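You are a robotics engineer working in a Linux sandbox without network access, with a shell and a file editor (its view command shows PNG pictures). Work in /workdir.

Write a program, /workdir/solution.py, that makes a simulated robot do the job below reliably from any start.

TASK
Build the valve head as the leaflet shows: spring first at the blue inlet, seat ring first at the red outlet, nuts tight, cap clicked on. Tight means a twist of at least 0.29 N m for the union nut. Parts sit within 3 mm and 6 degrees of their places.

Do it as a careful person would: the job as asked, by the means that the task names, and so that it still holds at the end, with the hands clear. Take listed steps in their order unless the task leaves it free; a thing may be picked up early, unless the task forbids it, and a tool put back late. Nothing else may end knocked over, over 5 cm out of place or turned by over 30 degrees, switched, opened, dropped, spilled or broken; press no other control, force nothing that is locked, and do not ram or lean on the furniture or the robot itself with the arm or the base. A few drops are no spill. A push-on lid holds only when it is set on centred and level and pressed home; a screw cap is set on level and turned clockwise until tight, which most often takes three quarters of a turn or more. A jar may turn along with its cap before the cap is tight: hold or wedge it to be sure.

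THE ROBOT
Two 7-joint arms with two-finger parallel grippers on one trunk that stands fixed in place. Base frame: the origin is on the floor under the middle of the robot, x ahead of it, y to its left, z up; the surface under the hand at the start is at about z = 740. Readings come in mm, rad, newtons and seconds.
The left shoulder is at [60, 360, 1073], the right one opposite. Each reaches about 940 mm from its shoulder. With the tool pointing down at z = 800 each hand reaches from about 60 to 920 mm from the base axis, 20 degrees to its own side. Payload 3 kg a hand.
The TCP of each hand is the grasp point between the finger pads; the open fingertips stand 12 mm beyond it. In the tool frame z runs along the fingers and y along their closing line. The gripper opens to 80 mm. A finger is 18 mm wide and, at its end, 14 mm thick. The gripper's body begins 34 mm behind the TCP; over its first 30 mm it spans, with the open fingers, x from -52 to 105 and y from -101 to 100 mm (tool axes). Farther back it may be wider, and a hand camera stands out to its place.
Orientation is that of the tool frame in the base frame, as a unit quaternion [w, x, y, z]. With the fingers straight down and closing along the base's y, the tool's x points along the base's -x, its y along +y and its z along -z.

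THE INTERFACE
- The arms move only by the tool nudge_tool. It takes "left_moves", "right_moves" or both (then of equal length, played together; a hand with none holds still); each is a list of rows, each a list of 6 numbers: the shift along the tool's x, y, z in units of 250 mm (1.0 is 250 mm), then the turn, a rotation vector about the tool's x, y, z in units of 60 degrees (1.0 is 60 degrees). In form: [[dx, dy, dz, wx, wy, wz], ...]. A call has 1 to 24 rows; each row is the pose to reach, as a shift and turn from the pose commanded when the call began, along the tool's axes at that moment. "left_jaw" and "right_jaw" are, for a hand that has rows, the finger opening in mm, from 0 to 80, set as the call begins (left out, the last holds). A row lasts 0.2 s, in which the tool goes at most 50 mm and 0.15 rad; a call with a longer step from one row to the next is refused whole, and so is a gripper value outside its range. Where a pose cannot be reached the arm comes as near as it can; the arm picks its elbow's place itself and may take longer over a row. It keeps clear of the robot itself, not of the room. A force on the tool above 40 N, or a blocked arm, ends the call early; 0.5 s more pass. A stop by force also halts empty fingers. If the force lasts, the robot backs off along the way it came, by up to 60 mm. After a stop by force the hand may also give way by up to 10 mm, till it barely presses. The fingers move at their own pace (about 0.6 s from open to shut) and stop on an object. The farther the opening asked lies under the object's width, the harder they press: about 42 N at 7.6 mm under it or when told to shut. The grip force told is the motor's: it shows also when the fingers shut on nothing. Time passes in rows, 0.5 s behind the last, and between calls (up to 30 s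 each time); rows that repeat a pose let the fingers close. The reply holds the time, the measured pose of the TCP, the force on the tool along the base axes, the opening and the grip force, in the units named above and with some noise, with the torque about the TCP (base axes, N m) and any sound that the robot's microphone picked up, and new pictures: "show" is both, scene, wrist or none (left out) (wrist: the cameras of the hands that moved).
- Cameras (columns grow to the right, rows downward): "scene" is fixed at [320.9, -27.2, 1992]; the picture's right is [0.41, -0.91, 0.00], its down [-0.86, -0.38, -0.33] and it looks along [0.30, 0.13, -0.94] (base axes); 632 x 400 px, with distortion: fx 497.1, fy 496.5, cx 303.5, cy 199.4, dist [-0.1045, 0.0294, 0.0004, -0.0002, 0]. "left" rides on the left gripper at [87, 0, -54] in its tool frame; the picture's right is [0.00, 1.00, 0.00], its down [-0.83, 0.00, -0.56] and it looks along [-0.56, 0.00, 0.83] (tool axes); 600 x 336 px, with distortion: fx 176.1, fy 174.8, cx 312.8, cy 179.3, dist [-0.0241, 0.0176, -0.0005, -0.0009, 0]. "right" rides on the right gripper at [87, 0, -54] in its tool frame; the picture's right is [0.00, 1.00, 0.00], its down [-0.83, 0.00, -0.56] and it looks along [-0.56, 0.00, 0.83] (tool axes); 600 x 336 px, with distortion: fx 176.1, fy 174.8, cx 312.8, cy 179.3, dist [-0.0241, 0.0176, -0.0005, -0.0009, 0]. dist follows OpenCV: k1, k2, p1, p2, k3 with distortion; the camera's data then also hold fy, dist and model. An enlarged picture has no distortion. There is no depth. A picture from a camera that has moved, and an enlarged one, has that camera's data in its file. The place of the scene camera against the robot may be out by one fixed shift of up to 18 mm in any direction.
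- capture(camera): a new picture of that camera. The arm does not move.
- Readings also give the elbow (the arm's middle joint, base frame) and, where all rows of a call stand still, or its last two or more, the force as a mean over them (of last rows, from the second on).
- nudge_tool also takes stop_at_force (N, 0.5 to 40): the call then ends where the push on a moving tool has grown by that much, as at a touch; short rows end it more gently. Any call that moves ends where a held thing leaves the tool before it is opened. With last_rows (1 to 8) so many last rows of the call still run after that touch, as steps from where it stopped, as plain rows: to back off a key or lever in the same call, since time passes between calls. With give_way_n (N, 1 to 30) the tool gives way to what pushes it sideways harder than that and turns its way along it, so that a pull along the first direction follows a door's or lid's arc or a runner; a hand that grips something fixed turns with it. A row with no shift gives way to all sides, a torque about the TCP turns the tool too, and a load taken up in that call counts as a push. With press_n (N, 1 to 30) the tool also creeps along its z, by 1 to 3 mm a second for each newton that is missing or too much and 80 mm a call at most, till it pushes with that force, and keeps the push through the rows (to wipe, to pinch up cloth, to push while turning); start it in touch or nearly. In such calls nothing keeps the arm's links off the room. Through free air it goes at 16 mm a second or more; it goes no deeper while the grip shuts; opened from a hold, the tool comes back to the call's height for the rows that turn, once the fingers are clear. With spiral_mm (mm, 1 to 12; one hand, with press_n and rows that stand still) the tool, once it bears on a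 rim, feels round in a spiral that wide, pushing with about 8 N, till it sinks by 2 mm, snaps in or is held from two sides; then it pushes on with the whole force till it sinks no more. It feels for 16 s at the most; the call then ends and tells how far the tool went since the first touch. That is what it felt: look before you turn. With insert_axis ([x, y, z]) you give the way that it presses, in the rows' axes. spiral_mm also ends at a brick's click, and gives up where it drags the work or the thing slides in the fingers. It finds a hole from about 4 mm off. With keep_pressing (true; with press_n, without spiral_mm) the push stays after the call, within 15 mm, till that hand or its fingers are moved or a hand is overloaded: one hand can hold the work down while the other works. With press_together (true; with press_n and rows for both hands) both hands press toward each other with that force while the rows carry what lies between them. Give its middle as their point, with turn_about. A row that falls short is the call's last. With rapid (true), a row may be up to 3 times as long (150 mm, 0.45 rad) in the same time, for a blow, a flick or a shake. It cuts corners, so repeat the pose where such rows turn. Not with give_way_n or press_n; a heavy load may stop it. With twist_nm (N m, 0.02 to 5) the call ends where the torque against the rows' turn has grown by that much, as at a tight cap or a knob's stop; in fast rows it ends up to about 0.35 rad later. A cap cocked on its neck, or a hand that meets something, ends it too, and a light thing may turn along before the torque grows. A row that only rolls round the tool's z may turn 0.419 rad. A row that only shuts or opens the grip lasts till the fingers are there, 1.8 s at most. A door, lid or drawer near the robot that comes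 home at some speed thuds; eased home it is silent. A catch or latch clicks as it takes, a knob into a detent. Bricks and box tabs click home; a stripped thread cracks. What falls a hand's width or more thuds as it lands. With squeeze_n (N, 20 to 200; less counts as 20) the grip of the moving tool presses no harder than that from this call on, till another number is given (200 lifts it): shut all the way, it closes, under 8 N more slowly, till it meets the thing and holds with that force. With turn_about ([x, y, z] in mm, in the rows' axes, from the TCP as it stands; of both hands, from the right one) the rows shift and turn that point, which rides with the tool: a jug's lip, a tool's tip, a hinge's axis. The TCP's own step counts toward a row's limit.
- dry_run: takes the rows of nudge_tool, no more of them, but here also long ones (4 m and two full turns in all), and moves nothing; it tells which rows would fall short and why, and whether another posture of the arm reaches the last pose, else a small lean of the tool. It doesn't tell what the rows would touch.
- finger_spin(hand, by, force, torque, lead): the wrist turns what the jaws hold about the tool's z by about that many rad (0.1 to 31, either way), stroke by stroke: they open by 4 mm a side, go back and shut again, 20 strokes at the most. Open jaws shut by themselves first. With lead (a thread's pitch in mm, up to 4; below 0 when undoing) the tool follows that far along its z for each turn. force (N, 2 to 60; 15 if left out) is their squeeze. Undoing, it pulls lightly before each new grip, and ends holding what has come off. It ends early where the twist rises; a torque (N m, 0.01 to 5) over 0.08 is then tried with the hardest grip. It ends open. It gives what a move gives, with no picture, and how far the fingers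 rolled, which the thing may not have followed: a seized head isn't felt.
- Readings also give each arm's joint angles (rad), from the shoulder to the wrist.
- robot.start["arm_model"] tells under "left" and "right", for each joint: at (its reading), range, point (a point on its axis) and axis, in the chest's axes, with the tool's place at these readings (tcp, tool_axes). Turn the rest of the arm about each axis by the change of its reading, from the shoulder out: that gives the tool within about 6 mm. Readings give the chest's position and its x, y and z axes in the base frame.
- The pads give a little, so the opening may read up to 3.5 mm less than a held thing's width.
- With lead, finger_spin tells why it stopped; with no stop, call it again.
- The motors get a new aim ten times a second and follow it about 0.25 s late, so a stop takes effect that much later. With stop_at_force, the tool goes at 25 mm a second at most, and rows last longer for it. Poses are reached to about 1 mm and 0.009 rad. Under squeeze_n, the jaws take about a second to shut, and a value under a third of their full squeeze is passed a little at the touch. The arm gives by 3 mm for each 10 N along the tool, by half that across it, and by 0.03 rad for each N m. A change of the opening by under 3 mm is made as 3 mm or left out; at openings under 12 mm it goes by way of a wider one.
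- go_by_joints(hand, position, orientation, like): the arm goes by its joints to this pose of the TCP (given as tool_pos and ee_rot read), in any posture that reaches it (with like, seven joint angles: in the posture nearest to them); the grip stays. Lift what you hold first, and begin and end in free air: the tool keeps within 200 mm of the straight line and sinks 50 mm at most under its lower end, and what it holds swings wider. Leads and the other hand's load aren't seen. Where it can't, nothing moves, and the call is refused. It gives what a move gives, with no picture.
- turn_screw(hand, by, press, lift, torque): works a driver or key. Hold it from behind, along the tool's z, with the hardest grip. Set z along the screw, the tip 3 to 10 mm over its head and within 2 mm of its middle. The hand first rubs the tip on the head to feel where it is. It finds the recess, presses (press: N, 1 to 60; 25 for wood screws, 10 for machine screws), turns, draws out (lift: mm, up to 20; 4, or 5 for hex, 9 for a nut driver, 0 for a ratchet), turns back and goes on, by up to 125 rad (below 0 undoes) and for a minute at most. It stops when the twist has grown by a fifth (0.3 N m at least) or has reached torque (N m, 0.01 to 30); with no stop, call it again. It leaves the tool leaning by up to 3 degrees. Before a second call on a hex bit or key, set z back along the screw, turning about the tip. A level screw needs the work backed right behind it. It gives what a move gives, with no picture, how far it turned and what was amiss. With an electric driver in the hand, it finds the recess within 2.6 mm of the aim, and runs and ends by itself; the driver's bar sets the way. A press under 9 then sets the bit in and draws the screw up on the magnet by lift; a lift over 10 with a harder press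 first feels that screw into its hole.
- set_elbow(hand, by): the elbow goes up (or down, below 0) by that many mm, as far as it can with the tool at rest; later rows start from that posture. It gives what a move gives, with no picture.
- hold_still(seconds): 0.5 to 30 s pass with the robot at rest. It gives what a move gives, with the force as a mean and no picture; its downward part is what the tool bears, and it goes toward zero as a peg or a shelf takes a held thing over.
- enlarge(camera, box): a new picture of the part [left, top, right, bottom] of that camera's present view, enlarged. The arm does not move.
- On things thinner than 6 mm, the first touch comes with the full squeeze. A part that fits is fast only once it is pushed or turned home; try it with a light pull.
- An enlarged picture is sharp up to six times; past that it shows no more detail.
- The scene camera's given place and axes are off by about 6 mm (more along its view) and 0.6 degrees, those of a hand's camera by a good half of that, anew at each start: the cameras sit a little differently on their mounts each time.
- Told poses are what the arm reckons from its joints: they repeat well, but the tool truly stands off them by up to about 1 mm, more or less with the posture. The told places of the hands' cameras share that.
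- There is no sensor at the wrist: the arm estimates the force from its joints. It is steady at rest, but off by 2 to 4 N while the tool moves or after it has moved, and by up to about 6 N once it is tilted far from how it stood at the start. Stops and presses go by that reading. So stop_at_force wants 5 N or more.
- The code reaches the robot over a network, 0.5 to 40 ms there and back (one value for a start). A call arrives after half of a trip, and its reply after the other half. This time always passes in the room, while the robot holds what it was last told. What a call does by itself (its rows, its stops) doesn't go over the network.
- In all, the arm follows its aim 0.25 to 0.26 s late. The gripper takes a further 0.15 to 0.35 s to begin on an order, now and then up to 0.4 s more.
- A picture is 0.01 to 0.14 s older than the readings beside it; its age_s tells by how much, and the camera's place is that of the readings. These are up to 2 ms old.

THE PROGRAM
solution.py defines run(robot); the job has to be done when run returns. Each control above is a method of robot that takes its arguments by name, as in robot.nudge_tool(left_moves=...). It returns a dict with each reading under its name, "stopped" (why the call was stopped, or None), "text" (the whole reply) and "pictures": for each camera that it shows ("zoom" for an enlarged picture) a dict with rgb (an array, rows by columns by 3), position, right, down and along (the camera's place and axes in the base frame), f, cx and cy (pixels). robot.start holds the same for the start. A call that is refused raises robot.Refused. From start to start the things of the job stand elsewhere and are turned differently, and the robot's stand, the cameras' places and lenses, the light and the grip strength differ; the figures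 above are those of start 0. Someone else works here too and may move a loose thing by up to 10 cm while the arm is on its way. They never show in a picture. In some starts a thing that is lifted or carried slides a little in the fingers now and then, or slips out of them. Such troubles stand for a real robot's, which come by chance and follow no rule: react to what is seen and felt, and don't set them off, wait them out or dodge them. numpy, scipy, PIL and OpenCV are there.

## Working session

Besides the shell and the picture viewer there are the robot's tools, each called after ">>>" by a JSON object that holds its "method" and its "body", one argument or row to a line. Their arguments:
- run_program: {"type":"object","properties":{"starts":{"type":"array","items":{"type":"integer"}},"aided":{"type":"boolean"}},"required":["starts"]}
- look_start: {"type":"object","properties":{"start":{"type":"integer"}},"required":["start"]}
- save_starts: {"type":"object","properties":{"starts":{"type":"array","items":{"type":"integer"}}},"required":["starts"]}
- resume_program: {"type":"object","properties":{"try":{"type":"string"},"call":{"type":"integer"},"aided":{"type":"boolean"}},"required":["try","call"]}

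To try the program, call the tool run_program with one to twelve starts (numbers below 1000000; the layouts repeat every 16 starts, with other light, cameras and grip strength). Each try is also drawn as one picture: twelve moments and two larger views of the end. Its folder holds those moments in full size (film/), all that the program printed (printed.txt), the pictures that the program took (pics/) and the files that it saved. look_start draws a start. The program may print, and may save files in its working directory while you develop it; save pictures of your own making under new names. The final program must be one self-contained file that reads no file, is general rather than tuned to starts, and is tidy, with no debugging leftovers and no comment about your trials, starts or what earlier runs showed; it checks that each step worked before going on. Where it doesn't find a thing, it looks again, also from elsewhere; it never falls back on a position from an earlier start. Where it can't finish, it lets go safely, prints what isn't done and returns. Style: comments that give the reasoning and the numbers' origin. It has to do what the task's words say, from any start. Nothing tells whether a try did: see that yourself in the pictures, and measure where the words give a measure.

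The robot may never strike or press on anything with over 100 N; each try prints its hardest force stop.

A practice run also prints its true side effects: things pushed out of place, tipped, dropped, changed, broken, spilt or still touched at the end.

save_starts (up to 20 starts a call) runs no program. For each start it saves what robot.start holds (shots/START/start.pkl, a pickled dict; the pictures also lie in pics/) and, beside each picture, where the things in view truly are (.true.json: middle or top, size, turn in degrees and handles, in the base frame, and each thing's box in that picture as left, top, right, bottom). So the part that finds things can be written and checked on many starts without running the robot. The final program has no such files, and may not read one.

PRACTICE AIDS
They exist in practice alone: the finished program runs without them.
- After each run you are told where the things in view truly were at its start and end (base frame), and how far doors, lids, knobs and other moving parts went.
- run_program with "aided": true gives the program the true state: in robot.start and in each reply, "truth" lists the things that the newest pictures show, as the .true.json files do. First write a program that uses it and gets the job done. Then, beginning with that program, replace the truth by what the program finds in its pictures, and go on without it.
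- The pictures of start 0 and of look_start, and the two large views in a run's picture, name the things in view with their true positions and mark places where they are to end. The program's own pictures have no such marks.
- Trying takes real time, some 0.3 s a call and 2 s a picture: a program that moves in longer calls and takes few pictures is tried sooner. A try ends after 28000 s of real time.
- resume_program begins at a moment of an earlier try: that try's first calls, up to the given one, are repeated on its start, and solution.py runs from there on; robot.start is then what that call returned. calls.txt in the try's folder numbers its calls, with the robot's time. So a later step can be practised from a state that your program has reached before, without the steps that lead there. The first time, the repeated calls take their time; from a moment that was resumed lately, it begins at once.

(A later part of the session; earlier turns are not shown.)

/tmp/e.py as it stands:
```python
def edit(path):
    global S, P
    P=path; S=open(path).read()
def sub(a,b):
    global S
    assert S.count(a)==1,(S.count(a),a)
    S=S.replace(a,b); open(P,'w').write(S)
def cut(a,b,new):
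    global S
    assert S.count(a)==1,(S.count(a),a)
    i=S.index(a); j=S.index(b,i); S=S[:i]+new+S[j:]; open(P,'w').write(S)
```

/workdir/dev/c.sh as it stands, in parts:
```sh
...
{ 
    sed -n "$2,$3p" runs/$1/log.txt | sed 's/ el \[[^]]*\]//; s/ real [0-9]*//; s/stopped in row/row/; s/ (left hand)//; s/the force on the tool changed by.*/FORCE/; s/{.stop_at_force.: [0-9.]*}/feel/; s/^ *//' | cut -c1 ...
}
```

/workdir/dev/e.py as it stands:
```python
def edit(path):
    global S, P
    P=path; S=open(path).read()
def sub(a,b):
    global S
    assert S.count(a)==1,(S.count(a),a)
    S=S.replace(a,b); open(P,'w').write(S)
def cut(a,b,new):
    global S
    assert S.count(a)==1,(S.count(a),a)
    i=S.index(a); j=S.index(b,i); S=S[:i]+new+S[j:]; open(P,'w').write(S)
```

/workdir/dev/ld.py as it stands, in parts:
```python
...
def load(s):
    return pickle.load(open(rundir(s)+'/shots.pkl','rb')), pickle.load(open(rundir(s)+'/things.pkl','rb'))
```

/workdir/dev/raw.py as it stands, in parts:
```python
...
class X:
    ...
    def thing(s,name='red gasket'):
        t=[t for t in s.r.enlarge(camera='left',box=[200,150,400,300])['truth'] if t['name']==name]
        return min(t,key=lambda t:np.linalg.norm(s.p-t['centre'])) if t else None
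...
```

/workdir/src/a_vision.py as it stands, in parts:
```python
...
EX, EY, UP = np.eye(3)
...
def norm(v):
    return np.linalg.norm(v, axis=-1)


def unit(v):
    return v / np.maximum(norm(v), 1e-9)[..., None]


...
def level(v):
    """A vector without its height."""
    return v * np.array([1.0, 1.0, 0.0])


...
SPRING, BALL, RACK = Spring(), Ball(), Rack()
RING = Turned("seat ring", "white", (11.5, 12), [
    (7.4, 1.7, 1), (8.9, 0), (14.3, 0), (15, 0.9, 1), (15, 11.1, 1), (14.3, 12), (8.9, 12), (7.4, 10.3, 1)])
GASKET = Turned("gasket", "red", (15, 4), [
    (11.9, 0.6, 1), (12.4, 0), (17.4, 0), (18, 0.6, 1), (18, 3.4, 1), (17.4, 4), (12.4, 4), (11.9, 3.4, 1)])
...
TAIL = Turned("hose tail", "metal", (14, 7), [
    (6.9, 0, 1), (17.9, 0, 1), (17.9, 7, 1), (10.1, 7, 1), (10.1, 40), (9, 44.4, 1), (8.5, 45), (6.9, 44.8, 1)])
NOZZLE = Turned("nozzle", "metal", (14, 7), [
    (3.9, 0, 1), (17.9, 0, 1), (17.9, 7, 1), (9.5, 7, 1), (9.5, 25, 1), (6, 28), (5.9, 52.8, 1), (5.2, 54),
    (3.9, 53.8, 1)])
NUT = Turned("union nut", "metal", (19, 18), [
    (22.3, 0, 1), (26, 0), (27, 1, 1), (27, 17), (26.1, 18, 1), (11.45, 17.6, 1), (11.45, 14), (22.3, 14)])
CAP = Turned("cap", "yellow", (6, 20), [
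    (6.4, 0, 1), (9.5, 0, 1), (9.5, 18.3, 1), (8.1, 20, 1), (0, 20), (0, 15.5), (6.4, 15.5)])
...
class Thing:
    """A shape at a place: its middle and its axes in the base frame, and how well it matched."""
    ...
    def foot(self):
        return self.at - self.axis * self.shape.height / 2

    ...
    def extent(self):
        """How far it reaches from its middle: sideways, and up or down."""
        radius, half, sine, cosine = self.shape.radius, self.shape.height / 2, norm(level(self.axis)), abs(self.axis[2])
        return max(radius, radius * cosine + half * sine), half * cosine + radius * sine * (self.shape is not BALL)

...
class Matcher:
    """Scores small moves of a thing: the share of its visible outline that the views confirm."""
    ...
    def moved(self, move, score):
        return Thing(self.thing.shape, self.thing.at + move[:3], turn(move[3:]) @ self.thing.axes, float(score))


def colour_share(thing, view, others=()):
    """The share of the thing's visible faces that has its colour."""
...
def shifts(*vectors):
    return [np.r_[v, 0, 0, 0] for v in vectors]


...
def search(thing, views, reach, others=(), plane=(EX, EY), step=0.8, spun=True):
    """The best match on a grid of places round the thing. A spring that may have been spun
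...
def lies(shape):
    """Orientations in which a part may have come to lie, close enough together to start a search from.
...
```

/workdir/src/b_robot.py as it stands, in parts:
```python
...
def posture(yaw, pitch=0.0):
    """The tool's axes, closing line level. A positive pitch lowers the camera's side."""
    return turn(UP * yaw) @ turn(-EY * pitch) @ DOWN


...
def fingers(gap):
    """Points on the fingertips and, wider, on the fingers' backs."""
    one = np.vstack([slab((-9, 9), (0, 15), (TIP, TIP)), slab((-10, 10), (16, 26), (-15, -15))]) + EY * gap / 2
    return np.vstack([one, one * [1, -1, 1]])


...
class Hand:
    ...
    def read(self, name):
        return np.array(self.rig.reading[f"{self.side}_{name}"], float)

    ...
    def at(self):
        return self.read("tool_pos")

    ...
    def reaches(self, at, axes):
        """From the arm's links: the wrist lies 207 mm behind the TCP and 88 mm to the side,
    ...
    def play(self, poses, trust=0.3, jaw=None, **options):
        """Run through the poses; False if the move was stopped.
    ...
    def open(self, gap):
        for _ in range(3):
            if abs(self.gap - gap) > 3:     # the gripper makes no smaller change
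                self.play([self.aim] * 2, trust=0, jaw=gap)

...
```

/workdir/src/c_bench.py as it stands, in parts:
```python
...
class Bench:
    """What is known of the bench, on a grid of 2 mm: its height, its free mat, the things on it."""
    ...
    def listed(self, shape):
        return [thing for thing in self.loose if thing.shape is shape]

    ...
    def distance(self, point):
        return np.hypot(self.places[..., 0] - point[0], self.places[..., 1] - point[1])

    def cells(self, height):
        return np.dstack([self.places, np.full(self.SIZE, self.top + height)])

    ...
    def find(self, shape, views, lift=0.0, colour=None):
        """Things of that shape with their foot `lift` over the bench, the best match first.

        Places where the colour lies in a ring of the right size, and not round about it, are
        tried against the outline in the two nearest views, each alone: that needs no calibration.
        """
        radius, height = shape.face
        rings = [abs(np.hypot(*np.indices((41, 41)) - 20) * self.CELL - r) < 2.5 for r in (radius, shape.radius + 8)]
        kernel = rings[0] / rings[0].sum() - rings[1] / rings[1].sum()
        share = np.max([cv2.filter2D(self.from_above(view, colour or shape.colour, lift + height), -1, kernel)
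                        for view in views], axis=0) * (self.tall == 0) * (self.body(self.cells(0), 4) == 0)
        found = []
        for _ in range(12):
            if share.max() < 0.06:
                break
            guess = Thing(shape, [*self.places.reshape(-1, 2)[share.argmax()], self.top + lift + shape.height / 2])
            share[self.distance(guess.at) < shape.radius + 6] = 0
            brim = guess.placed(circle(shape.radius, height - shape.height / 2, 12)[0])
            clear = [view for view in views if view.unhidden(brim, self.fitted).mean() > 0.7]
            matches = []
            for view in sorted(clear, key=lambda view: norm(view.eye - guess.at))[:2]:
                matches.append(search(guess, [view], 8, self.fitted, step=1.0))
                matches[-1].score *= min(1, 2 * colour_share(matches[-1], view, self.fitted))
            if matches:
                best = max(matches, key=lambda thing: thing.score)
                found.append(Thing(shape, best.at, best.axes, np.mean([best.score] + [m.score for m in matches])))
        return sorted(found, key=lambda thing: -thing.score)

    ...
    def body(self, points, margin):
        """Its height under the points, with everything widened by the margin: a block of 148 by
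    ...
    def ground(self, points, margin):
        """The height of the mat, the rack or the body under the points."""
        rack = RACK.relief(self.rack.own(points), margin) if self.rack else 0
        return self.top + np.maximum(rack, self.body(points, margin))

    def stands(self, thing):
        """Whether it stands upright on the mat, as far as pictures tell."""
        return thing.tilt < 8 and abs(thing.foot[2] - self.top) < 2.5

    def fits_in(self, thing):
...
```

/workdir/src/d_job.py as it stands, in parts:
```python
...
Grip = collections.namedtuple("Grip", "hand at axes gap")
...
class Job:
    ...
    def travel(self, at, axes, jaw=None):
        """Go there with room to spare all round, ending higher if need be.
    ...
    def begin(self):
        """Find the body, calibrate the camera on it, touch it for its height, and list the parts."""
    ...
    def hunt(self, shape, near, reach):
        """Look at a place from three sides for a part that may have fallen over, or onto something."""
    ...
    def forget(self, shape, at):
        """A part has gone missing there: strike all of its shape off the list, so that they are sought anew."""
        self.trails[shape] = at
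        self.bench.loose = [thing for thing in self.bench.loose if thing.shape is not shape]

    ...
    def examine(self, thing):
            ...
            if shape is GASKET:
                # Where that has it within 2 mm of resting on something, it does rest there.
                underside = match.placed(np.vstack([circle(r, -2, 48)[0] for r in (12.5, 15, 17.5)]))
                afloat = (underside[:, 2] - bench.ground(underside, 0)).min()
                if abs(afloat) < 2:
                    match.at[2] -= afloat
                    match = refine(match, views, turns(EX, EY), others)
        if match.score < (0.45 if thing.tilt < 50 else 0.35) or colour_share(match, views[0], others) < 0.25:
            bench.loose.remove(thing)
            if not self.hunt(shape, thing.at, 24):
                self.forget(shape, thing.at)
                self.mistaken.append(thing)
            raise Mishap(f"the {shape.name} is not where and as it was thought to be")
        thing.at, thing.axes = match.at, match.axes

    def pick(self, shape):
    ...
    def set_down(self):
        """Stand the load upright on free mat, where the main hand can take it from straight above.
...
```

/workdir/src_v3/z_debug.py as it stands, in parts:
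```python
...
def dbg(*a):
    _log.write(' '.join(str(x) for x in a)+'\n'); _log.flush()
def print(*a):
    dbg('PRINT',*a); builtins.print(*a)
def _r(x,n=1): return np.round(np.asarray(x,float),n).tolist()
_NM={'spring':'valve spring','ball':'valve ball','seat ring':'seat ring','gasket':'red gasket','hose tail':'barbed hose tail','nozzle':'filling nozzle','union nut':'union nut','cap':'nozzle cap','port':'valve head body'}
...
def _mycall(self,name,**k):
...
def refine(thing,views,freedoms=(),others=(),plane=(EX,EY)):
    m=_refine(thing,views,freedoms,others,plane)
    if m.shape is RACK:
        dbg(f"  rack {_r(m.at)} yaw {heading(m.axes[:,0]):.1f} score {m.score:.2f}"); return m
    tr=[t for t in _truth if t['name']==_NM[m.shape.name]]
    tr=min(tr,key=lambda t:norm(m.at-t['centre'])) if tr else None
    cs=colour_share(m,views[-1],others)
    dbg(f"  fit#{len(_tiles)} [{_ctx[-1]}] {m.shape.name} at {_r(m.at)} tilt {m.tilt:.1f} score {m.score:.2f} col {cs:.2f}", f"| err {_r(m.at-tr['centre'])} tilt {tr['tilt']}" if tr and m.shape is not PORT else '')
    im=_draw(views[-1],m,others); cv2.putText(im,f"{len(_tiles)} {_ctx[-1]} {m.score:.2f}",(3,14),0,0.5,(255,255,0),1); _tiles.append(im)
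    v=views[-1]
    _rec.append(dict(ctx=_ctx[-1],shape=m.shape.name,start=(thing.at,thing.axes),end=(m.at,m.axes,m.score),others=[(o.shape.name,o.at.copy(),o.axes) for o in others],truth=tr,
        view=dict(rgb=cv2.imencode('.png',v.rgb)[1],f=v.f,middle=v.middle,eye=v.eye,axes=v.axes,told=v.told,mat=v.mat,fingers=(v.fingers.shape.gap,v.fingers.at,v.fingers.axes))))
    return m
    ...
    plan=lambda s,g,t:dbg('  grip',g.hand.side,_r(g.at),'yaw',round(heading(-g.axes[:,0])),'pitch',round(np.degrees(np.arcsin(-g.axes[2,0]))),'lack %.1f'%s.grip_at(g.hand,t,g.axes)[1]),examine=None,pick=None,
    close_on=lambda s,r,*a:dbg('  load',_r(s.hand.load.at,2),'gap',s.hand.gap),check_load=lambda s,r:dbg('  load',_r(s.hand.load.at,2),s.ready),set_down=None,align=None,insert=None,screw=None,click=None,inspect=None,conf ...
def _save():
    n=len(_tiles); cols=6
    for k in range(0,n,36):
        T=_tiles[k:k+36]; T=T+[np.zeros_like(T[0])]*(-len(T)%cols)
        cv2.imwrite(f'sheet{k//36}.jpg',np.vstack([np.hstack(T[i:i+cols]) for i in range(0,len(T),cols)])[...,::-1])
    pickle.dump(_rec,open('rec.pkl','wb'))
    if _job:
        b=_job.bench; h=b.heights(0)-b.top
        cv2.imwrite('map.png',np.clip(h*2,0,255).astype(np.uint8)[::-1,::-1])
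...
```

```bash
cd /workdir; cat > /tmp/p.py <<'E'
exec(open('/workdir/dev/e.py').read())
edit('src/c_bench.py')
sub('''        found = []
        for view, axes, lift in itertools.product(views, lies(shape), (4, 30, 60)):
            guess = Thing(shape, near, axes)
            guess.at[2] = self.top + lift + guess.extent[1]
            if lift == 4 or self.distance(near)[self.body(self.cells(0), 0) > 0].min() < reach + 20:
                guess = search(guess, [view], reach, step=2.0, spun=False)
                ray = (view.eye - guess.at) / (view.eye - guess.at)[2]
                moves = np.array(shifts(*np.outer(np.arange(-16, 17), ray)))
                matcher = Matcher(guess, views)
                scores = matcher.scores(moves, 1.4)
                found.append(matcher.moved(moves[scores.argmax()], scores.max()))
''','''        found, lifts = [], (4, 30, 60) if self.body(near, reach) else (4,)
        for view, axes, lift in itertools.product(views, lies(shape), lifts):
            guess = Thing(shape, near, axes)
            guess.at[2] = self.top + lift + guess.extent[1]
            guess = search(guess, [view], reach, step=2.0, spun=False)
            ray = (view.eye - guess.at) / (view.eye - guess.at)[2]
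            moves, matcher = np.array(shifts(*np.outer(np.arange(-16, 17), ray))), Matcher(guess, views)
            scores = matcher.scores(moves, 1.4)
            found.append(matcher.moved(moves[scores.argmax()], scores.max()))
''')
sub('''        return thing.tilt < 8 and abs(thing.foot[2] - self.top) < 2.5
''','''        return thing.tilt < 8 and abs(thing.foot[2] - self.top) < 2.5 and self.ground(thing.at, 6) == self.top
''')
edit('src/d_job.py')
sub('''            bench.loose.remove(thing)
            if not self.hunt(''','''            self.bad_grips.append(Grip(hand, *hand.aim, hand.gap))
            bench.loose.remove(thing)
            if not self.hunt(''')
edit('src/z_debug.py')
sub('''set_down=None,''','''hunt=lambda s,r,*a:dbg('  hunt',_r(a[1],0),a[2],'->',r and (_r(r.at),round(r.tilt),round(r.score,2)),'truth',[(t['centre'],t['tilt']) for t in _truth if t['name']==_NM[a[0].name]]),set_down=None,''')
sub('''    tr=[t for t in _truth if t['name']==_NM[m.shape.name]]
''','''    tr=[t for t in _truth if t['name']==_NM[m.shape.name]]
    if _ctx[-1]=='hunt':
        dbg(f"  try {_r(m.at)} tilt {m.tilt:.1f} score {m.score:.2f} col {[round(colour_share(m,v,others),2) for v in views]}"); return m
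''')
S=open(P).read()
sub('''def _save():''','''_identify=Bench.identify; _hunts=[]
def _ident(self,shape,near,reach,views):
    t=time.process_time(); r=_identify(self,shape,near,reach,views); dbg('  identify cpu %.1f'%(time.process_time()-t))
    _hunts.append(dict(shape=shape.name,near=near,reach=reach,truth=list(_truth),top=self.top,rack=self.rack and (self.rack.at,self.rack.axes),
        loose=[(o.shape.name,o.at.copy(),o.axes) for o in self.loose],stacks={c:[(o.shape.name,o.at.copy(),o.axes) for o in s] for c,s in self.stacks.items()},
        views=[dict(rgb=cv2.imencode('.png',v.rgb)[1],f=v.f,middle=v.middle,eye=v.eye,axes=v.axes,told=v.told,mat=v.mat,fingers=(v.fingers.shape.gap,v.fingers.at,v.fingers.axes)) for v in views]))
    return r
Bench.identify=_ident
def _save():
    pickle.dump(_hunts,open('hunts.pkl','wb'))''')
E
python /tmp/p.py; cat > dev/x6.py <<'E'


# drop experiment: let parts fall (over the body, or tilted over the mat) and recover them
def run(robot):
    global _job
    _job=j=Job(robot); rng=np.random.default_rng(int(abs(robot.start['left_tool_pos'][0])*10)+SEED)
    def ready(shape):
        for _ in range(12):
            try:
                if not j.hand.load: j.pick(shape)
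                if j.ready: return True
                j.set_down()
            except Mishap as m: print(' M:',m)
        return False
    try:
        j.begin()
        for shape in SHAPES(rng):
            j.steps.sort(key=lambda s:s.shape is not shape); j.bad_grips=[]; j.mistaken=[]; j.clearance=10
            if not ready(shape): print('could not pick',shape.name); break
            j.mistaken=j.bench.listed(shape)
            h=j.hand; a,b=(s[0].top for s in j.bench.stacks.values()); mode=rng.random()<OVER_BODY
            if mode:
                for _ in range(100):
                    c=(a+b)/2+unit(b-a)*rng.uniform(-80,80)+np.cross(UP,unit(b-a))*rng.uniform(-36,36)
                    if min(norm(c-a),norm(c-b))>16: break
                ax=posture(0); j.travel(c+UP*30-ax@h.load.foot,ax)
            else:
                j.set_down(); t=j.bench.loose[-1]; j.mistaken=j.bench.listed(shape)[:-1]; j.bench.loose=[o for o in j.bench.loose if o.shape is not shape or o is t]
                ready(shape)
                ax=next(p for p in (posture(y,-70) for y in rng.permutation(np.arange(-180,180,10))) if h.reaches(level(t.at)+UP*830,p) and p[:,2]@unit(level(t.at-h.shoulder))>-0.2)
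                j.travel(level(t.at)+UP*800,ax)
            h.play([h.aim]*3,jaw=h.gap+20); h.load=None; j.forget(shape,h.at)
            j.view(level(h.at)+UP*760,posture(0),300,10,150)
            print('DROP',shape.name,'body' if mode else 'mat',_r(h.at,0),[(t['centre'],t['tilt']) for t in _truth if t['name']==_NM[shape.name] and not any(norm(o.at-t['centre'])<8 for o in j.mistaken)])
            n=_mycall.n
            try: ok=ready(shape)
            except Failure as f: ok=False; print(' F:',f)
            print(' ->',ok,_mycall.n-n,'calls')
            if j.hand.load: j.set_down()
            if not ok: j.steps=[s for s in j.steps if s.shape is not shape]; j.bench.loose=[o for o in j.bench.loose if o.shape is not shape]
    except Exception: print(traceback.format_exc()[-1200:])
    _save()
SEED=0; OVER_BODY=0.5
def SHAPES(rng): return [[NOZZLE,TAIL,CAP,SPRING,RING,NUT,GASKET][i] for i in rng.permutation(7)[:5]]
E
./mk.sh dev/x6.py
```

```text
1796 solution.py
```

>>> {"method": "run_program", "body": {
  "starts": [1,2,3,4,5,9],
  "aided": true
}}

```text
start 1: the program ran to its end; ended at 2781 s after 1893 calls; force stops 11, the hardest at 54 N; side effects: none; picture: runs/033_start1/film.png
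truly, at the start (base frame, mm): valve head body middle [496.0, 26.0, 773.0], turned -62.0 degrees; valve spring middle [642.0, 172.0, 750.0], turned 107.0 degrees; valve ball middle [657.0, 90.0, 751.0], turned -81.0 degrees; seat ring middle [618.0, 228.0, 746.0], turned -106.0 degrees; red gasket middle [734.0, 125.0, 756.0], turned -83.0 degrees; seat ring middle [563.0, 338.0, 746.0], turned -16.0 degrees; valve ball middle [596.0, 62.0, 751.0], turned -143.0 degrees; valve spring middle [481.0, 297.0, 750.0], turned -110.0 degrees; red gasket middle [733.0, -6.0, 752.0], turned -72.0 degrees; barbed hose tail middle [717.0, 194.0, 762.0], turned 69.0 degrees; filling nozzle middle [693.0, 257.0, 767.0], turned -171.0 degrees; union nut middle [501.0, 415.0, 749.0], turned -171.0 degrees; union nut middle [666.0, 441.0, 749.0], turned 3.0 degrees; nozzle cap middle [624.0, 351.0, 750.0], turned -9.0 degrees; coil nut middle [642.0, -207.0, 746.0], turned -90.0 degrees; coil nut middle [717.0, -207.0, 746.0], turned -90.0 degrees
truly, at the end (base frame, mm): valve head body middle [489.0, 148.0, 773.0], turned -16.0 degrees; valve spring middle [683.0, -61.0, 750.0], turned -132.0 degrees; valve ball middle [657.0, 90.0, 751.0], turned -81.0 degrees; seat ring middle [618.0, 228.0, 746.0], turned -106.0 degrees; red gasket middle [501.0, 48.0, 742.0], turned -80.0 degrees; seat ring middle [563.0, 338.0, 746.0], turned -16.0 degrees; valve ball middle [596.0, 62.0, 751.0], turned -143.0 degrees; valve spring middle [481.0, 297.0, 750.0], turned -110.0 degrees; red gasket middle [652.0, -73.0, 742.0], turned -76.0 degrees; barbed hose tail middle [450.0, 361.0, 762.0], turned -169.0 degrees; filling nozzle middle [693.0, 257.0, 767.0], turned -171.0 degrees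; union nut middle [604.0, -82.0, 749.0], turned -139.0 degrees; union nut middle [666.0, 441.0, 749.0], turned 3.0 degrees; nozzle cap middle [624.0, -10.0, 750.0], turned 12.0 degrees; coil nut middle [567.0, -207.0, 746.0], turned -90.0 degrees; coil nut middle [642.0, -207.0, 746.0], turned -90.0 degrees
DROP hose tail mat [777.0, 202.0, 1001.0] [([739.0, 202.0, 755.0], 102)]
 M: the arm was stopped on its way
 -> True 348 calls
DROP cap body [573.0, -32.0, 1001.0] [([602.0, -63.0, 750.0], 0)]
 M: the cap is not where and as it was thought to be
 -> True 137 calls
DROP spring body [558.0, -43.0, 1002.0] [([575.0, -104.0, 755.0], 90)]
 M: there is no room to take the spring
 M: there is no room to take the spring
 M: there is no room to take the spring
 M: there is no room to take the spring
 M: there is no room to take the spring
 M: there is no room to take the spring
 M: there is no room to take the spring
 M: there is no room to take the spring
 M: there is no room to take the spring
 M: there is no room to take the spring
 M: there is no room to take the spring
 M: there is no room to take the spring
 -> False 114 calls
DROP union nut body [485.0, 39.0, 1001.0] [([388.0, -1.0, 749.0], 180)]
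 M: the union nut is not where and as it was thought to be
 M: the union nut is not where and as it was thought to be
 M: the union nut is not where and as it was thought to be
 M: the union nut is not where and as it was thought to be
 M: the union nut is not where and as it was thought to be
 M: there is no free place on the mat
 M: there is no free place on the mat
 M: the arm was stopped on its way
 M: the arm was stopped on its way
 -> False 637 calls
 M: the fingers met something above the gasket
DROP gasket body [535.0, 48.0, 1001.0] [([501.0, 48.0, 742.0], 0)]
 M: the fingers did not close on the gasket as they should
 M: the fingers did not close on the gasket as they should
 M: the fingers did not close on the gasket as they should
 M: the fingers did not close on the gasket as they should
 M: the fingers did not close on the gasket as they should
 M: the fingers did not close on the gasket as they should
 M: the fingers did not close on the gasket as they should
 M: the fingers did not close on the gasket as they should
 M: the fingers did not close on the gasket as they should
 M: the gasket is not where and as it was thought to be
 M: the fingers did not close on the gasket as they should
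 M: the fingers did not close on the gasket as they should
 -> False 306 calls

start 2: the program ran to its end; ended at 1735 s after 1244 calls; force stops 1, the hardest at 40 N; side effects: none; picture: runs/033_start2/film.png
truly, at the start (base frame, mm): valve head body middle [574.0, 56.0, 773.0], turned -116.0 degrees; valve spring middle [434.0, 72.0, 750.0], turned 17.0 degrees; valve ball middle [601.0, 333.0, 751.0], turned 6.0 degrees; seat ring middle [611.0, 210.0, 746.0], turned -80.0 degrees; red gasket middle [735.0, 116.0, 756.0], turned -76.0 degrees; seat ring middle [670.0, 285.0, 746.0], turned -76.0 degrees; valve ball middle [766.0, 287.0, 751.0], turned -7.0 degrees; valve spring middle [508.0, 204.0, 750.0], turned -90.0 degrees; red gasket middle [736.0, 23.0, 756.0], turned -98.0 degrees; barbed hose tail middle [707.0, 208.0, 762.0], turned -104.0 degrees; filling nozzle middle [803.0, 399.0, 767.0], turned -13.0 degrees; union nut middle [450.0, 289.0, 749.0], turned 91.0 degrees; union nut middle [548.0, 428.0, 749.0], turned -156.0 degrees; nozzle cap middle [725.0, 355.0, 750.0], turned -86.0 degrees; coil nut middle [567.0, -207.0, 746.0], turned -90.0 degrees; coil nut middle [642.0, -207.0, 746.0], turned -90.0 degrees
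truly, at the end (base frame, mm): valve head body middle [574.0, 56.0, 773.0], turned -116.0 degrees; valve spring middle [434.0, 72.0, 750.0], turned 17.0 degrees; valve ball middle [601.0, 333.0, 751.0], turned 6.0 degrees; seat ring middle [614.0, 191.0, 746.0], turned 53.0 degrees; red gasket middle [555.0, 256.0, 742.0], turned 34.0 degrees; seat ring middle [670.0, 284.0, 746.0], turned -76.0 degrees; valve ball middle [766.0, 287.0, 751.0], turned -7.0 degrees; valve spring middle [508.0, 205.0, 750.0], turned -90.0 degrees; red gasket middle [736.0, 23.0, 756.0], turned -98.0 degrees; barbed hose tail middle [461.0, 150.0, 762.0], turned -165.0 degrees; filling nozzle middle [594.0, -80.0, 767.0], turned -66.0 degrees; union nut middle [450.0, 289.0, 749.0], turned 91.0 degrees; union nut middle [548.0, 428.0, 749.0], turned -156.0 degrees; nozzle cap middle [719.0, 334.0, 750.0], turned -35.0 degrees; valve head leaflet middle [939.0, 129.0, 873.0], turned -90.0 degrees; coil nut middle [567.0, -207.0, 746.0], turned -90.0 degrees
DROP nozzle body [614.0, 9.0, 1002.0] [([598.0, 3.0, 767.0], 0)]
 M: the nozzle is not where and as it was thought to be
 -> True 114 calls
DROP cap mat [761.0, 354.0, 1001.0] [([704.0, 314.0, 750.0], 180)]
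 -> True 54 calls
DROP hose tail mat [739.0, 235.0, 1002.0] [([705.0, 221.0, 755.0], 102)]
 M: the arm was stopped on its way
 M: the arm was stopped on its way
 -> True 655 calls
DROP gasket body [610.0, 115.0, 1002.0] [([539.0, 164.0, 742.0], 0)]
 -> True 62 calls
DROP seat ring mat [648.0, 208.0, 1002.0] [([608.0, 172.0, 746.0], 0)]
 -> True 55 calls

start 3: the program ran to its end; ended at 317 s after 228 calls; force stops 0; side effects: head spring0 is still touched; picture: runs/033_start3/film.png
truly, at the start (base frame, mm): valve head body middle [638.0, 78.0, 773.0], turned 84.0 degrees; valve spring middle [728.0, 258.0, 750.0], turned -128.0 degrees; valve ball middle [671.0, 252.0, 751.0], turned -76.0 degrees; seat ring middle [712.0, 189.0, 746.0], turned -3.0 degrees; red gasket middle [788.0, 174.0, 756.0], turned -89.0 degrees; seat ring middle [652.0, 316.0, 746.0], turned 164.0 degrees; valve ball middle [683.0, -28.0, 751.0], turned -92.0 degrees; valve spring middle [575.0, 325.0, 750.0], turned 53.0 degrees; red gasket middle [784.0, 98.0, 756.0], turned -85.0 degrees; barbed hose tail middle [838.0, 271.0, 762.0], turned 82.0 degrees; filling nozzle middle [798.0, 363.0, 767.0], turned 157.0 degrees; union nut middle [502.0, 359.0, 749.0], turned 161.0 degrees; union nut middle [669.0, 459.0, 749.0], turned -18.0 degrees; nozzle cap middle [775.0, 427.0, 750.0], turned -80.0 degrees; coil nut middle [617.0, -157.0, 746.0], turned -90.0 degrees
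truly, at the end (base frame, mm): valve head body middle [638.0, 78.0, 773.0], turned 84.0 degrees; valve spring middle [748.0, 246.0, 829.0], turned -159.0 degrees; valve ball middle [672.0, 249.0, 751.0], turned -94.0 degrees; seat ring middle [712.0, 189.0, 746.0], turned -3.0 degrees; red gasket middle [788.0, 174.0, 756.0], turned -89.0 degrees; seat ring middle [652.0, 316.0, 746.0], turned 164.0 degrees; valve ball middle [683.0, -28.0, 751.0], turned -92.0 degrees; valve spring middle [575.0, 325.0, 750.0], turned 53.0 degrees; red gasket middle [722.0, 329.0, 742.0], turned 14.0 degrees; barbed hose tail middle [838.0, 271.0, 762.0], turned 82.0 degrees; filling nozzle middle [798.0, 363.0, 767.0], turned 157.0 degrees; union nut middle [502.0, 359.0, 749.0], turned 161.0 degrees; union nut middle [669.0, 459.0, 749.0], turned -18.0 degrees; nozzle cap middle [775.0, 427.0, 750.0], turned -80.0 degrees; valve head leaflet middle [993.0, 218.0, 873.0], turned -89.0 degrees; coil nut middle [767.0, -157.0, 746.0], turned -90.0 degrees
DROP gasket mat [652.0, 213.0, 1002.0] [([712.0, 293.0, 742.0], 180)]
 -> True 62 calls
Traceback (most recent call last):
  File "solution.py", line 1783, in run
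    j.travel(level(t.at)+UP*800,ax)
    ~~~~~~~~^^^^^^^^^^^^^^^^^^^^^^^
  File "solution.py", line 993, in travel
    raise Mishap("the arm was stopped on its way")
<run_path>.Mishap: the arm was stopped on its way

start 4: the program ran to its end; ended at 328 s after 225 calls; force stops 0; side effects: head nut1 is still touched; picture: runs/033_start4/film.png
truly, at the start (base frame, mm): valve head body middle [487.0, 2.0, 773.0], turned -52.0 degrees; valve spring middle [586.0, 154.0, 750.0], turned -104.0 degrees; valve ball middle [690.0, 179.0, 751.0], turned -96.0 degrees; seat ring middle [639.0, 59.0, 746.0], turned 155.0 degrees; red gasket middle [737.0, 112.0, 756.0], turned -90.0 degrees; seat ring middle [658.0, 205.0, 746.0], turned -130.0 degrees; valve ball middle [616.0, -37.0, 751.0], turned -165.0 degrees; valve spring middle [511.0, 298.0, 750.0], turned -88.0 degrees; red gasket middle [742.0, -14.0, 752.0], turned -88.0 degrees; barbed hose tail middle [805.0, 69.0, 762.0], turned 51.0 degrees; filling nozzle middle [729.0, 341.0, 767.0], turned -129.0 degrees; union nut middle [584.0, 431.0, 749.0], turned 99.0 degrees; union nut middle [583.0, 347.0, 749.0], turned -160.0 degrees; nozzle cap middle [654.0, 262.0, 750.0], turned -61.0 degrees; coil nut middle [567.0, -207.0, 746.0], turned -90.0 degrees; coil nut middle [642.0, -207.0, 746.0], turned -90.0 degrees
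truly, at the end (base frame, mm): valve head body middle [487.0, 2.0, 773.0], turned -52.0 degrees; valve spring middle [586.0, 154.0, 750.0], turned -104.0 degrees; valve ball middle [690.0, 179.0, 751.0], turned -96.0 degrees; seat ring middle [639.0, 59.0, 746.0], turned 155.0 degrees; red gasket middle [737.0, 112.0, 756.0], turned -90.0 degrees; seat ring middle [658.0, 205.0, 746.0], turned -130.0 degrees; valve ball middle [616.0, -37.0, 751.0], turned -165.0 degrees; valve spring middle [511.0, 298.0, 750.0], turned -88.0 degrees; red gasket middle [742.0, -14.0, 752.0], turned -88.0 degrees; barbed hose tail middle [805.0, 69.0, 762.0], turned 51.0 degrees; filling nozzle middle [518.0, 132.0, 767.0], turned -109.0 degrees; union nut middle [584.0, 431.0, 749.0], turned 99.0 degrees; union nut middle [583.0, 331.0, 979.0], turned -58.0 degrees; nozzle cap middle [654.0, 262.0, 750.0], turned -61.0 degrees; coil nut middle [567.0, -207.0, 746.0], turned -90.0 degrees; blue valve middle [692.0, -367.0, 773.0], turned -90.0 degrees
DROP nozzle body [529.0, 6.0, 1002.0] [([495.0, 7.0, 795.0], 0)]
 -> True 91 calls
Traceback (most recent call last):
  File "solution.py", line 1783, in run
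    j.travel(level(t.at)+UP*800,ax)
    ~~~~~~~~^^^^^^^^^^^^^^^^^^^^^^^
  File "solution.py", line 993, in travel
    raise Mishap("the arm was stopped on its way")
<run_path>.Mishap: the arm was stopped on its way

start 5: the program ran to its end; ended at 158 s after 109 calls; force stops 0; side effects: none; picture: runs/033_start5/film.png
truly, at the start (base frame, mm): valve head body middle [555.0, -24.0, 773.0], turned 3.0 degrees; valve spring middle [601.0, 164.0, 750.0], turned -54.0 degrees; valve ball middle [446.0, 29.0, 751.0], turned 71.0 degrees; seat ring middle [512.0, 86.0, 746.0], turned -95.0 degrees; red gasket middle [737.0, 112.0, 756.0], turned -90.0 degrees; seat ring middle [634.0, 284.0, 746.0], turned -102.0 degrees; valve ball middle [802.0, 96.0, 751.0], turned 47.0 degrees; valve spring middle [571.0, 297.0, 750.0], turned 77.0 degrees; red gasket middle [723.0, 52.0, 755.0], turned -91.0 degrees; barbed hose tail middle [756.0, 225.0, 762.0], turned 159.0 degrees; filling nozzle middle [744.0, 306.0, 767.0], turned -110.0 degrees; union nut middle [557.0, 414.0, 749.0], turned -90.0 degrees; union nut middle [672.0, 420.0, 749.0], turned -90.0 degrees; nozzle cap middle [725.0, 436.0, 750.0], turned -95.0 degrees; coil nut middle [567.0, -207.0, 746.0], turned -90.0 degrees; coil nut middle [642.0, -207.0, 746.0], turned -90.0 degrees
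truly, at the end (base frame, mm): valve head body middle [555.0, -24.0, 773.0], turned 3.0 degrees; valve spring middle [601.0, 164.0, 750.0], turned -54.0 degrees; valve ball middle [446.0, 29.0, 751.0], turned 71.0 degrees; seat ring middle [512.0, 86.0, 746.0], turned -95.0 degrees; red gasket middle [737.0, 112.0, 756.0], turned -90.0 degrees; seat ring middle [634.0, 284.0, 746.0], turned -102.0 degrees; valve ball middle [802.0, 96.0, 751.0], turned 47.0 degrees; valve spring middle [571.0, 297.0, 750.0], turned 77.0 degrees; red gasket middle [723.0, 52.0, 755.0], turned -91.0 degrees; barbed hose tail middle [756.0, 225.0, 762.0], turned 159.0 degrees; filling nozzle middle [823.0, 301.0, 752.0], turned 73.0 degrees; union nut middle [557.0, 414.0, 749.0], turned -90.0 degrees; union nut middle [672.0, 420.0, 749.0], turned -90.0 degrees; nozzle cap middle [725.0, 436.0, 750.0], turned -95.0 degrees; valve head leaflet middle [944.0, 111.0, 873.0], turned -91.0 degrees; coil nut middle [567.0, -207.0, 746.0], turned -90.0 degrees
Traceback (most recent call last):
  File "solution.py", line 1785, in run
    j.view(level(h.at)+UP*760,posture(0),300,10,150)
    ~~~~~~^^^^^^^^^^^^^^^^^^^^^^^^^^^^^^^^^^^^^^^^^^
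  File "solution.py", line 998, in view
    self.travel(viewpoint(target, axes, distance, slant), axes)
    ~~~~~~~~~~~^^^^^^^^^^^^^^^^^^^^^^^^^^^^^^^^^^^^^^^^^^^^^^^^
  File "solution.py", line 993, in travel
    raise Mishap("the arm was stopped on its way")
<run_path>.Mishap: the arm was stopped on its way

start 9: the program ran to its end; ended at 2762 s after 1970 calls; force stops 0; side effects: none; picture: runs/033_start9/film.png
truly, at the start (base frame, mm): valve head body middle [527.0, 168.0, 773.0], turned -162.0 degrees; valve spring middle [606.0, 344.0, 750.0], turned 77.0 degrees; valve ball middle [738.0, 341.0, 751.0], turned -45.0 degrees; seat ring middle [648.0, 238.0, 746.0], turned 97.0 degrees; red gasket middle [738.0, 219.0, 756.0], turned -94.0 degrees; seat ring middle [718.0, 288.0, 746.0], turned 66.0 degrees; valve ball middle [504.0, 20.0, 751.0], turned 65.0 degrees; valve spring middle [613.0, 448.0, 750.0], turned -45.0 degrees; red gasket middle [737.0, 119.0, 755.0], turned -88.0 degrees; barbed hose tail middle [649.0, 72.0, 762.0], turned 44.0 degrees; filling nozzle middle [838.0, 512.0, 767.0], turned -117.0 degrees; union nut middle [528.0, 511.0, 749.0], turned -17.0 degrees; union nut middle [737.0, 517.0, 749.0], turned -179.0 degrees; nozzle cap middle [693.0, 418.0, 750.0], turned -72.0 degrees; coil nut middle [567.0, -107.0, 746.0], turned -90.0 degrees; coil nut middle [642.0, -107.0, 746.0], turned -90.0 degrees
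truly, at the end (base frame, mm): valve head body middle [522.0, 155.0, 773.0], turned -155.0 degrees; valve spring middle [610.0, 404.0, 750.0], turned 87.0 degrees; valve ball middle [738.0, 341.0, 751.0], turned -45.0 degrees; seat ring middle [651.0, 234.0, 746.0], turned -9.0 degrees; red gasket middle [738.0, 219.0, 756.0], turned -94.0 degrees; seat ring middle [718.0, 288.0, 746.0], turned 66.0 degrees; valve ball middle [504.0, 20.0, 751.0], turned 65.0 degrees; valve spring middle [613.0, 448.0, 750.0], turned -45.0 degrees; red gasket middle [737.0, 119.0, 755.0], turned -88.0 degrees; barbed hose tail middle [601.0, 292.0, 762.0], turned 94.0 degrees; filling nozzle middle [591.0, 388.0, 752.0], turned 77.0 degrees; union nut middle [359.0, 250.0, 749.0], turned 32.0 degrees; union nut middle [737.0, 517.0, 749.0], turned -179.0 degrees; nozzle cap middle [693.0, 418.0, 750.0], turned -72.0 degrees; valve head leaflet middle [918.0, 187.0, 873.0], turned -88.0 degrees; coil nut middle [642.0, -107.0, 746.0], turned -90.0 degrees
DROP union nut mat [561.0, 491.0, 1001.0] [([502.0, 471.0, 749.0], 180)]
 M: the union nut is not where and as it was thought to be
 M: the union nut slipped out of the fingers
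 M: the union nut is not where and as it was thought to be
 M: there is no free place on the mat
 M: there is no free place on the mat
 M: the union nut slipped out of the fingers
 M: the union nut is not where and as it was thought to be
 M: the union nut slipped out of the fingers
 M: the union nut is not where and as it was thought to be
 M: there is no free place on the mat
 M: the union nut slipped out of the fingers
 M: the union nut is not where and as it was thought to be
 -> False 868 calls
DROP spring mat [640.0, 345.0, 1001.0] [([600.0, 380.0, 750.0], 0)]
 -> True 52 calls
DROP nozzle mat [826.0, 464.0, 1002.0] [([796.0, 440.0, 752.0], 104)]
 M: the nozzle slipped out of the fingers
 M: the fingers did not close on the nozzle as they should
 M: the fingers did not close on the nozzle as they should
 M: the fingers met something above the nozzle
 M: the fingers met something above the nozzle
 M: the fingers did not close on the nozzle as they should
 M: the fingers met something above the nozzle
 M: the fingers met something above the nozzle
 M: the fingers did not close on the nozzle as they should
 M: the fingers met something above the nozzle
 M: the fingers met something above the nozzle
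 -> False 623 calls
DROP hose tail body [582.0, 189.0, 1002.0] [([548.0, 189.0, 828.0], 0)]
 -> True 86 calls
DROP seat ring body [633.0, 174.0, 1001.0] [([632.0, 176.0, 746.0], 180)]
 -> True 53 calls
```

```bash
cd /workdir; grep -n "PRINT\|^  hunt\|^  grip\|^> set_down\|passed its limit\|short\|blocked" runs/033_start1/log.txt | sed 's/ el \[[^]]*\]//; s/stopped in row/row/; s/ (left hand)//; s/^ *//; s/ real.*//; s/the force on the tool passed its limit/LIMIT/; s/(the readings.*//' | cut -c1-210 | uniq -f1 | head -120
```

```text
97:  grip left [716.0, 192.0, 774.1] yaw -30 pitch 0 lack 0.0
105:  grip left [716.6, 192.3, 774.1] yaw -30 pitch 0 lack 0.0
113:> set_down [] call 84
126:  grip left [742.0, 202.1, 774.1] yaw -30 pitch 0 lack 0.0
133:  grip left [741.5, 202.3, 774.1] yaw -30 pitch 0 lack 0.0
156:PRINT DROP hose tail mat [777.0, 202.0, 1001.0] [([739.0, 202.0, 755.0], 102)]
224:  hunt [742.0, 202.0, 839.0] 50 -> ([738.0, 200.4, 752.9], 102, 0.47) truth [([739.0, 202.0, 755.0], 102)]
226:  grip left [738.0, 200.4, 760.1] yaw 39 pitch 23 lack 0.1
240:  grip left [738.6, 200.6, 760.1] yaw 39 pitch 23 lack 0.0
249:> set_down [] call 194
435:    mv tuck t=571.5 p=[336.4, 436.9, 762.1] ['stopped: LIMIT at 44 N 
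438:    mv tuck t=574.4 p=[298.3, 456.6, 762.3] ['stopped: LIMIT at 54 N 
440:    mv tuck t=578.0 p=[340.0, 464.2, 762.2] ['stopped: LIMIT at 41 N 
442:    mv tuck t=582.1 p=[352.7, 482.7, 762.0] ['stopped: LIMIT at 42 N 
453:  grip left [439.9, 458.5, 773.9] yaw 80 pitch 10 lack 0.0
455:    mv tuck t=595.6 p=[388.9, 484.1, 783.8] ['stopped: LIMIT at 40 N 
457:    mv tuck t=599.1 p=[407.1, 371.8, 766.7] ['stopped: LIMIT at 40 N 
459:    mv tuck t=603.1 p=[386.0, 403.4, 766.0] ['stopped: LIMIT at 49 N 
461:    mv tuck t=607.4 p=[380.4, 430.9, 765.2] ['stopped: LIMIT at 44 N 
474:    mv l t=622.4 n=9  p=[479.3, 469.1, 1062.3] gap 41.6/0.0 F [-0.9, -1.8, 0.5] Tz -0.13 ['row 6: LIMIT at 40 N 
475:PRINT  M: the arm was stopped on its way
512:  grip left [483.0, 332.0, 774.1] yaw 0 pitch 0 lack 0.0
519:  grip left [483.2, 333.1, 774.1] yaw 0 pitch 0 lack 0.0
527:PRINT  -> True 348 calls
528:> set_down [] call 465
541:  grip left [623.0, 349.0, 758.1] yaw 0 pitch 0 lack 0.0
550:  grip left [623.6, 350.2, 758.1] yaw 0 pitch 0 lack 0.0
565:PRINT DROP cap body [573.0, -32.0, 1001.0] [([602.0, -63.0, 750.0], 0)]
605:  grip left [600.0, -65.0, 758.1] yaw -70 pitch 0 lack 0.0
622:  hunt [600.0, -65.0, 750.0] 24 -> None truth [([572.0, 3.0, 750.0], 0)]
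623:PRINT  M: the cap is not where and as it was thought to be
660:  grip left [572.1, 1.4, 757.9] yaw 10 pitch -10 lack 0.0
668:  grip left [573.3, 1.8, 757.9] yaw 10 pitch -10 lack 0.0
676:> set_down [] call 610
691:  grip left [624.5, -12.1, 758.1] yaw -30 pitch 0 lack 0.0
699:  grip left [624.7, -12.3, 758.1] yaw -30 pitch 0 lack 0.0
707:PRINT  -> True 137 calls
708:> set_down [] call 630
722:  grip left [641.0, 170.0, 763.1] yaw -30 pitch 0 lack 0.0
731:  grip left [642.1, 170.9, 763.1] yaw -30 pitch 0 lack 0.0
746:PRINT DROP spring body [558.0, -43.0, 1002.0] [([575.0, -104.0, 755.0], 90)]
810:  hunt [522.0, -43.0, 860.0] 50 -> None truth [([575.0, -104.0, 755.0], 90), ([481.0, 297.0, 750.0], 0)]
836:  hunt [488.0, 22.0, 773.0] 80 -> None truth [([575.0, -104.0, 755.0], 90), ([481.0, 297.0, 750.0], 0)]
861:  hunt [578.0, -111.0, 740.0] 24 -> ([573.8, -105.3, 755.0], 90, 0.47) truth [([575.0, -104.0, 755.0], 90), ([481.0, 297.0, 750.0], 0)]
863:  grip right [573.8, -105.3, 770.5] yaw 41 pitch -1 lack 217.4
911:PRINT  M: there is no room to take the spring
956:PRINT  -> False 114 calls
960:  grip left [500.0, 427.0, 763.1] yaw 60 pitch 0 lack 0.0
978:  grip left [502.0, 428.1, 763.1] yaw 60 pitch 0 lack 0.0
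994:PRINT DROP union nut body [485.0, 39.0, 1001.0] [([388.0, -1.0, 749.0], 180)]
1032:  grip left [386.0, -3.0, 763.1] yaw -10 pitch 0 lack 0.0
1064:  hunt [386.0, -3.0, 749.0] 24 -> ([387.7, -2.0, 748.3], 177, 0.64) truth [([388.0, -1.0, 749.0], 180), ([666.0, 441.0, 749.0], 0)]
1065:PRINT  M: the union nut is not where and as it was thought to be
1069:  grip left [387.7, -2.0, 756.4] yaw 40 pitch 25 lack 3.3
1081:  grip left [387.7, -2.3, 755.4] yaw 20 pitch 10 lack 0.9
1094:> set_down [] call 880
1150:  grip left [427.7, -99.3, 842.9] yaw -163 pitch 32 lack 0.0
1183:  hunt [428.0, -99.0, 843.0] 24 -> None truth [([396.0, -96.0, 749.0], 180), ([666.0, 441.0, 749.0], 0)]
1184:PRINT  M: the union nut is not where and as it was thought to be
1224:  grip left [392.0, -94.0, 763.1] yaw -60 pitch 0 lack 0.0
1256:  hunt [392.0, -94.0, 749.0] 24 -> ([395.6, -96.9, 748.2], 176, 0.64) truth [([396.0, -96.0, 749.0], 180), ([666.0, 441.0, 749.0], 0)]
1257:PRINT  M: the union nut is not where and as it was thought to be
1261:  grip left [395.6, -96.9, 756.4] yaw -180 pitch 20 lack 3.9
1272:  grip left [395.8, -96.7, 755.8] yaw -100 pitch 15 lack 4.1
1282:> set_down [] call 1024
1315:  grip left [451.8, -204.9, 979.0] yaw -152 pitch 32 lack 0.0
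1347:  hunt [452.0, -205.0, 979.0] 24 -> ([489.4, -189.7, 756.6], 3, 0.64) truth [([491.0, -186.0, 749.0], 180), ([666.0, 441.0, 749.0], 0)]
1348:PRINT  M: the union nut is not where and as it was thought to be
1352:  grip left [489.3, -189.8, 770.6] yaw -120 pitch 0 lack 0.0
1361:  grip left [490.9, -187.0, 751.6] yaw -180 pitch 0 lack 0.0
1371:> set_down [] call 1080
1384:  grip left [484.2, -204.2, 763.1] yaw -180 pitch 0 lack 0.0
1418:  hunt [484.0, -204.0, 749.0] 24 -> ([495.1, -207.2, 747.8], 176, 0.61) truth [([496.0, -206.0, 749.0], 180), ([666.0, 441.0, 749.0], 0)]
1419:PRINT  M: the union nut is not where and as it was thought to be
1423:  grip left [495.1, -207.2, 755.8] yaw 160 pitch 15 lack 2.9
1432:  grip left [495.0, -206.7, 756.7] yaw -50 pitch 25 lack 5.9
1444:> set_down [] call 1121
1556:PRINT  M: there is no free place on the mat
1557:> set_down [] call 1231
1641:PRINT  M: there is no free place on the mat
1642:> set_down [] call 1312
1660:    mv l t=1951.9 n=7  p=[601.7, 114.5, 803.1] gap 53.6/18.6 F [-0.6, -0.4, 0.8] Tz 0.05 ['row 5: LIMIT at 40 N 
1661:PRINT  M: the arm was stopped on its way
1662:> set_down [] call 1328
1774:    mv l t=2120.3 n=7  p=[435.2, -191.5, 976.2] gap 52.9/19.2 F [-0.6, -2.6, -0.9] Tz 0.3 ['row 5 (right hand): LIMIT at 40 N 
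1775:PRINT  M: the arm was stopped on its way
1776:PRINT  -> False 637 calls
1777:> set_down [] call 1438
1808:  grip left [730.0, -8.0, 762.1] yaw -120 pitch 0 lack 0.0
1821:  grip left [732.0, -7.4, 761.4] yaw -120 pitch 0 lack 0.0
1834:> set_down [] call 1480
1848:  grip left [650.3, -73.3, 752.5] yaw -90 pitch 0 lack 4.9
1859:  grip left [651.3, -74.2, 752.5] yaw -30 pitch 0 lack 2.7
1866:PRINT  M: the fingers met something above the gasket
1908:  grip left [734.4, 122.0, 764.1] yaw 0 pitch 25 lack 2.5
1920:  grip left [733.7, 123.3, 766.5] yaw 0 pitch 0 lack 6.0
1939:PRINT DROP gasket body [535.0, 48.0, 1001.0] [([501.0, 48.0, 742.0], 0)]
1974:  grip left [499.0, 47.0, 780.5] yaw 150 pitch 0 lack 5011.3
1989:  grip left [500.0, 46.9, 780.5] yaw 150 pitch 0 lack 5199.7
1999:PRINT  M: the fingers did not close on the gasket as they should
2003:  grip left [500.0, 47.3, 780.5] yaw 150 pitch 0 lack 5199.7
2012:  grip left [500.1, 46.8, 780.5] yaw -50 pitch 0 lack 5071.9
2024:PRINT  M: the fingers did not close on the gasket as they should
2028:  grip left [500.4, 46.9, 780.5] yaw 140 pitch 0 lack 5081.4
2041:  grip left [500.3, 46.9, 780.5] yaw 150 pitch 0 lack 5097.7
2050:PRINT  M: the fingers did not close on the gasket as they should
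2054:  grip left [501.5, 44.4, 780.5] yaw -60 pitch 0 lack 5077.5
2066:  grip left [500.1, 47.6, 780.5] yaw -50 pitch 0 lack 4667.6
2076:PRINT  M: the fingers did not close on the gasket as they should
2080:  grip left [499.9, 47.5, 780.5] yaw 150 pitch 0 lack 4684.7
2092:  grip left [500.1, 46.9, 780.5] yaw 150 pitch 0 lack 5196.6
2105:PRINT  M: the fingers did not close on the gasket as they should
2109:  grip left [499.9, 46.9, 780.5] yaw 150 pitch 0 lack 5196.6
2118:  grip left [500.1, 46.9, 780.5] yaw -30 pitch 0 lack 5224.6
2130:PRINT  M: the fingers did not close on the gasket as they should
2134:  grip left [495.3, 40.8, 780.5] yaw 140 pitch 0 lack 5222.6
2147:  grip left [500.2, 46.9, 780.5] yaw -50 pitch 0 lack 4971.4
2159:PRINT  M: the fingers did not close on the gasket as they should
2163:  grip left [500.3, 47.0, 780.5] yaw -50 pitch 0 lack 4971.4
2172:  grip left [500.3, 47.1, 780.5] yaw 150 pitch 0 lack 5013.5
```

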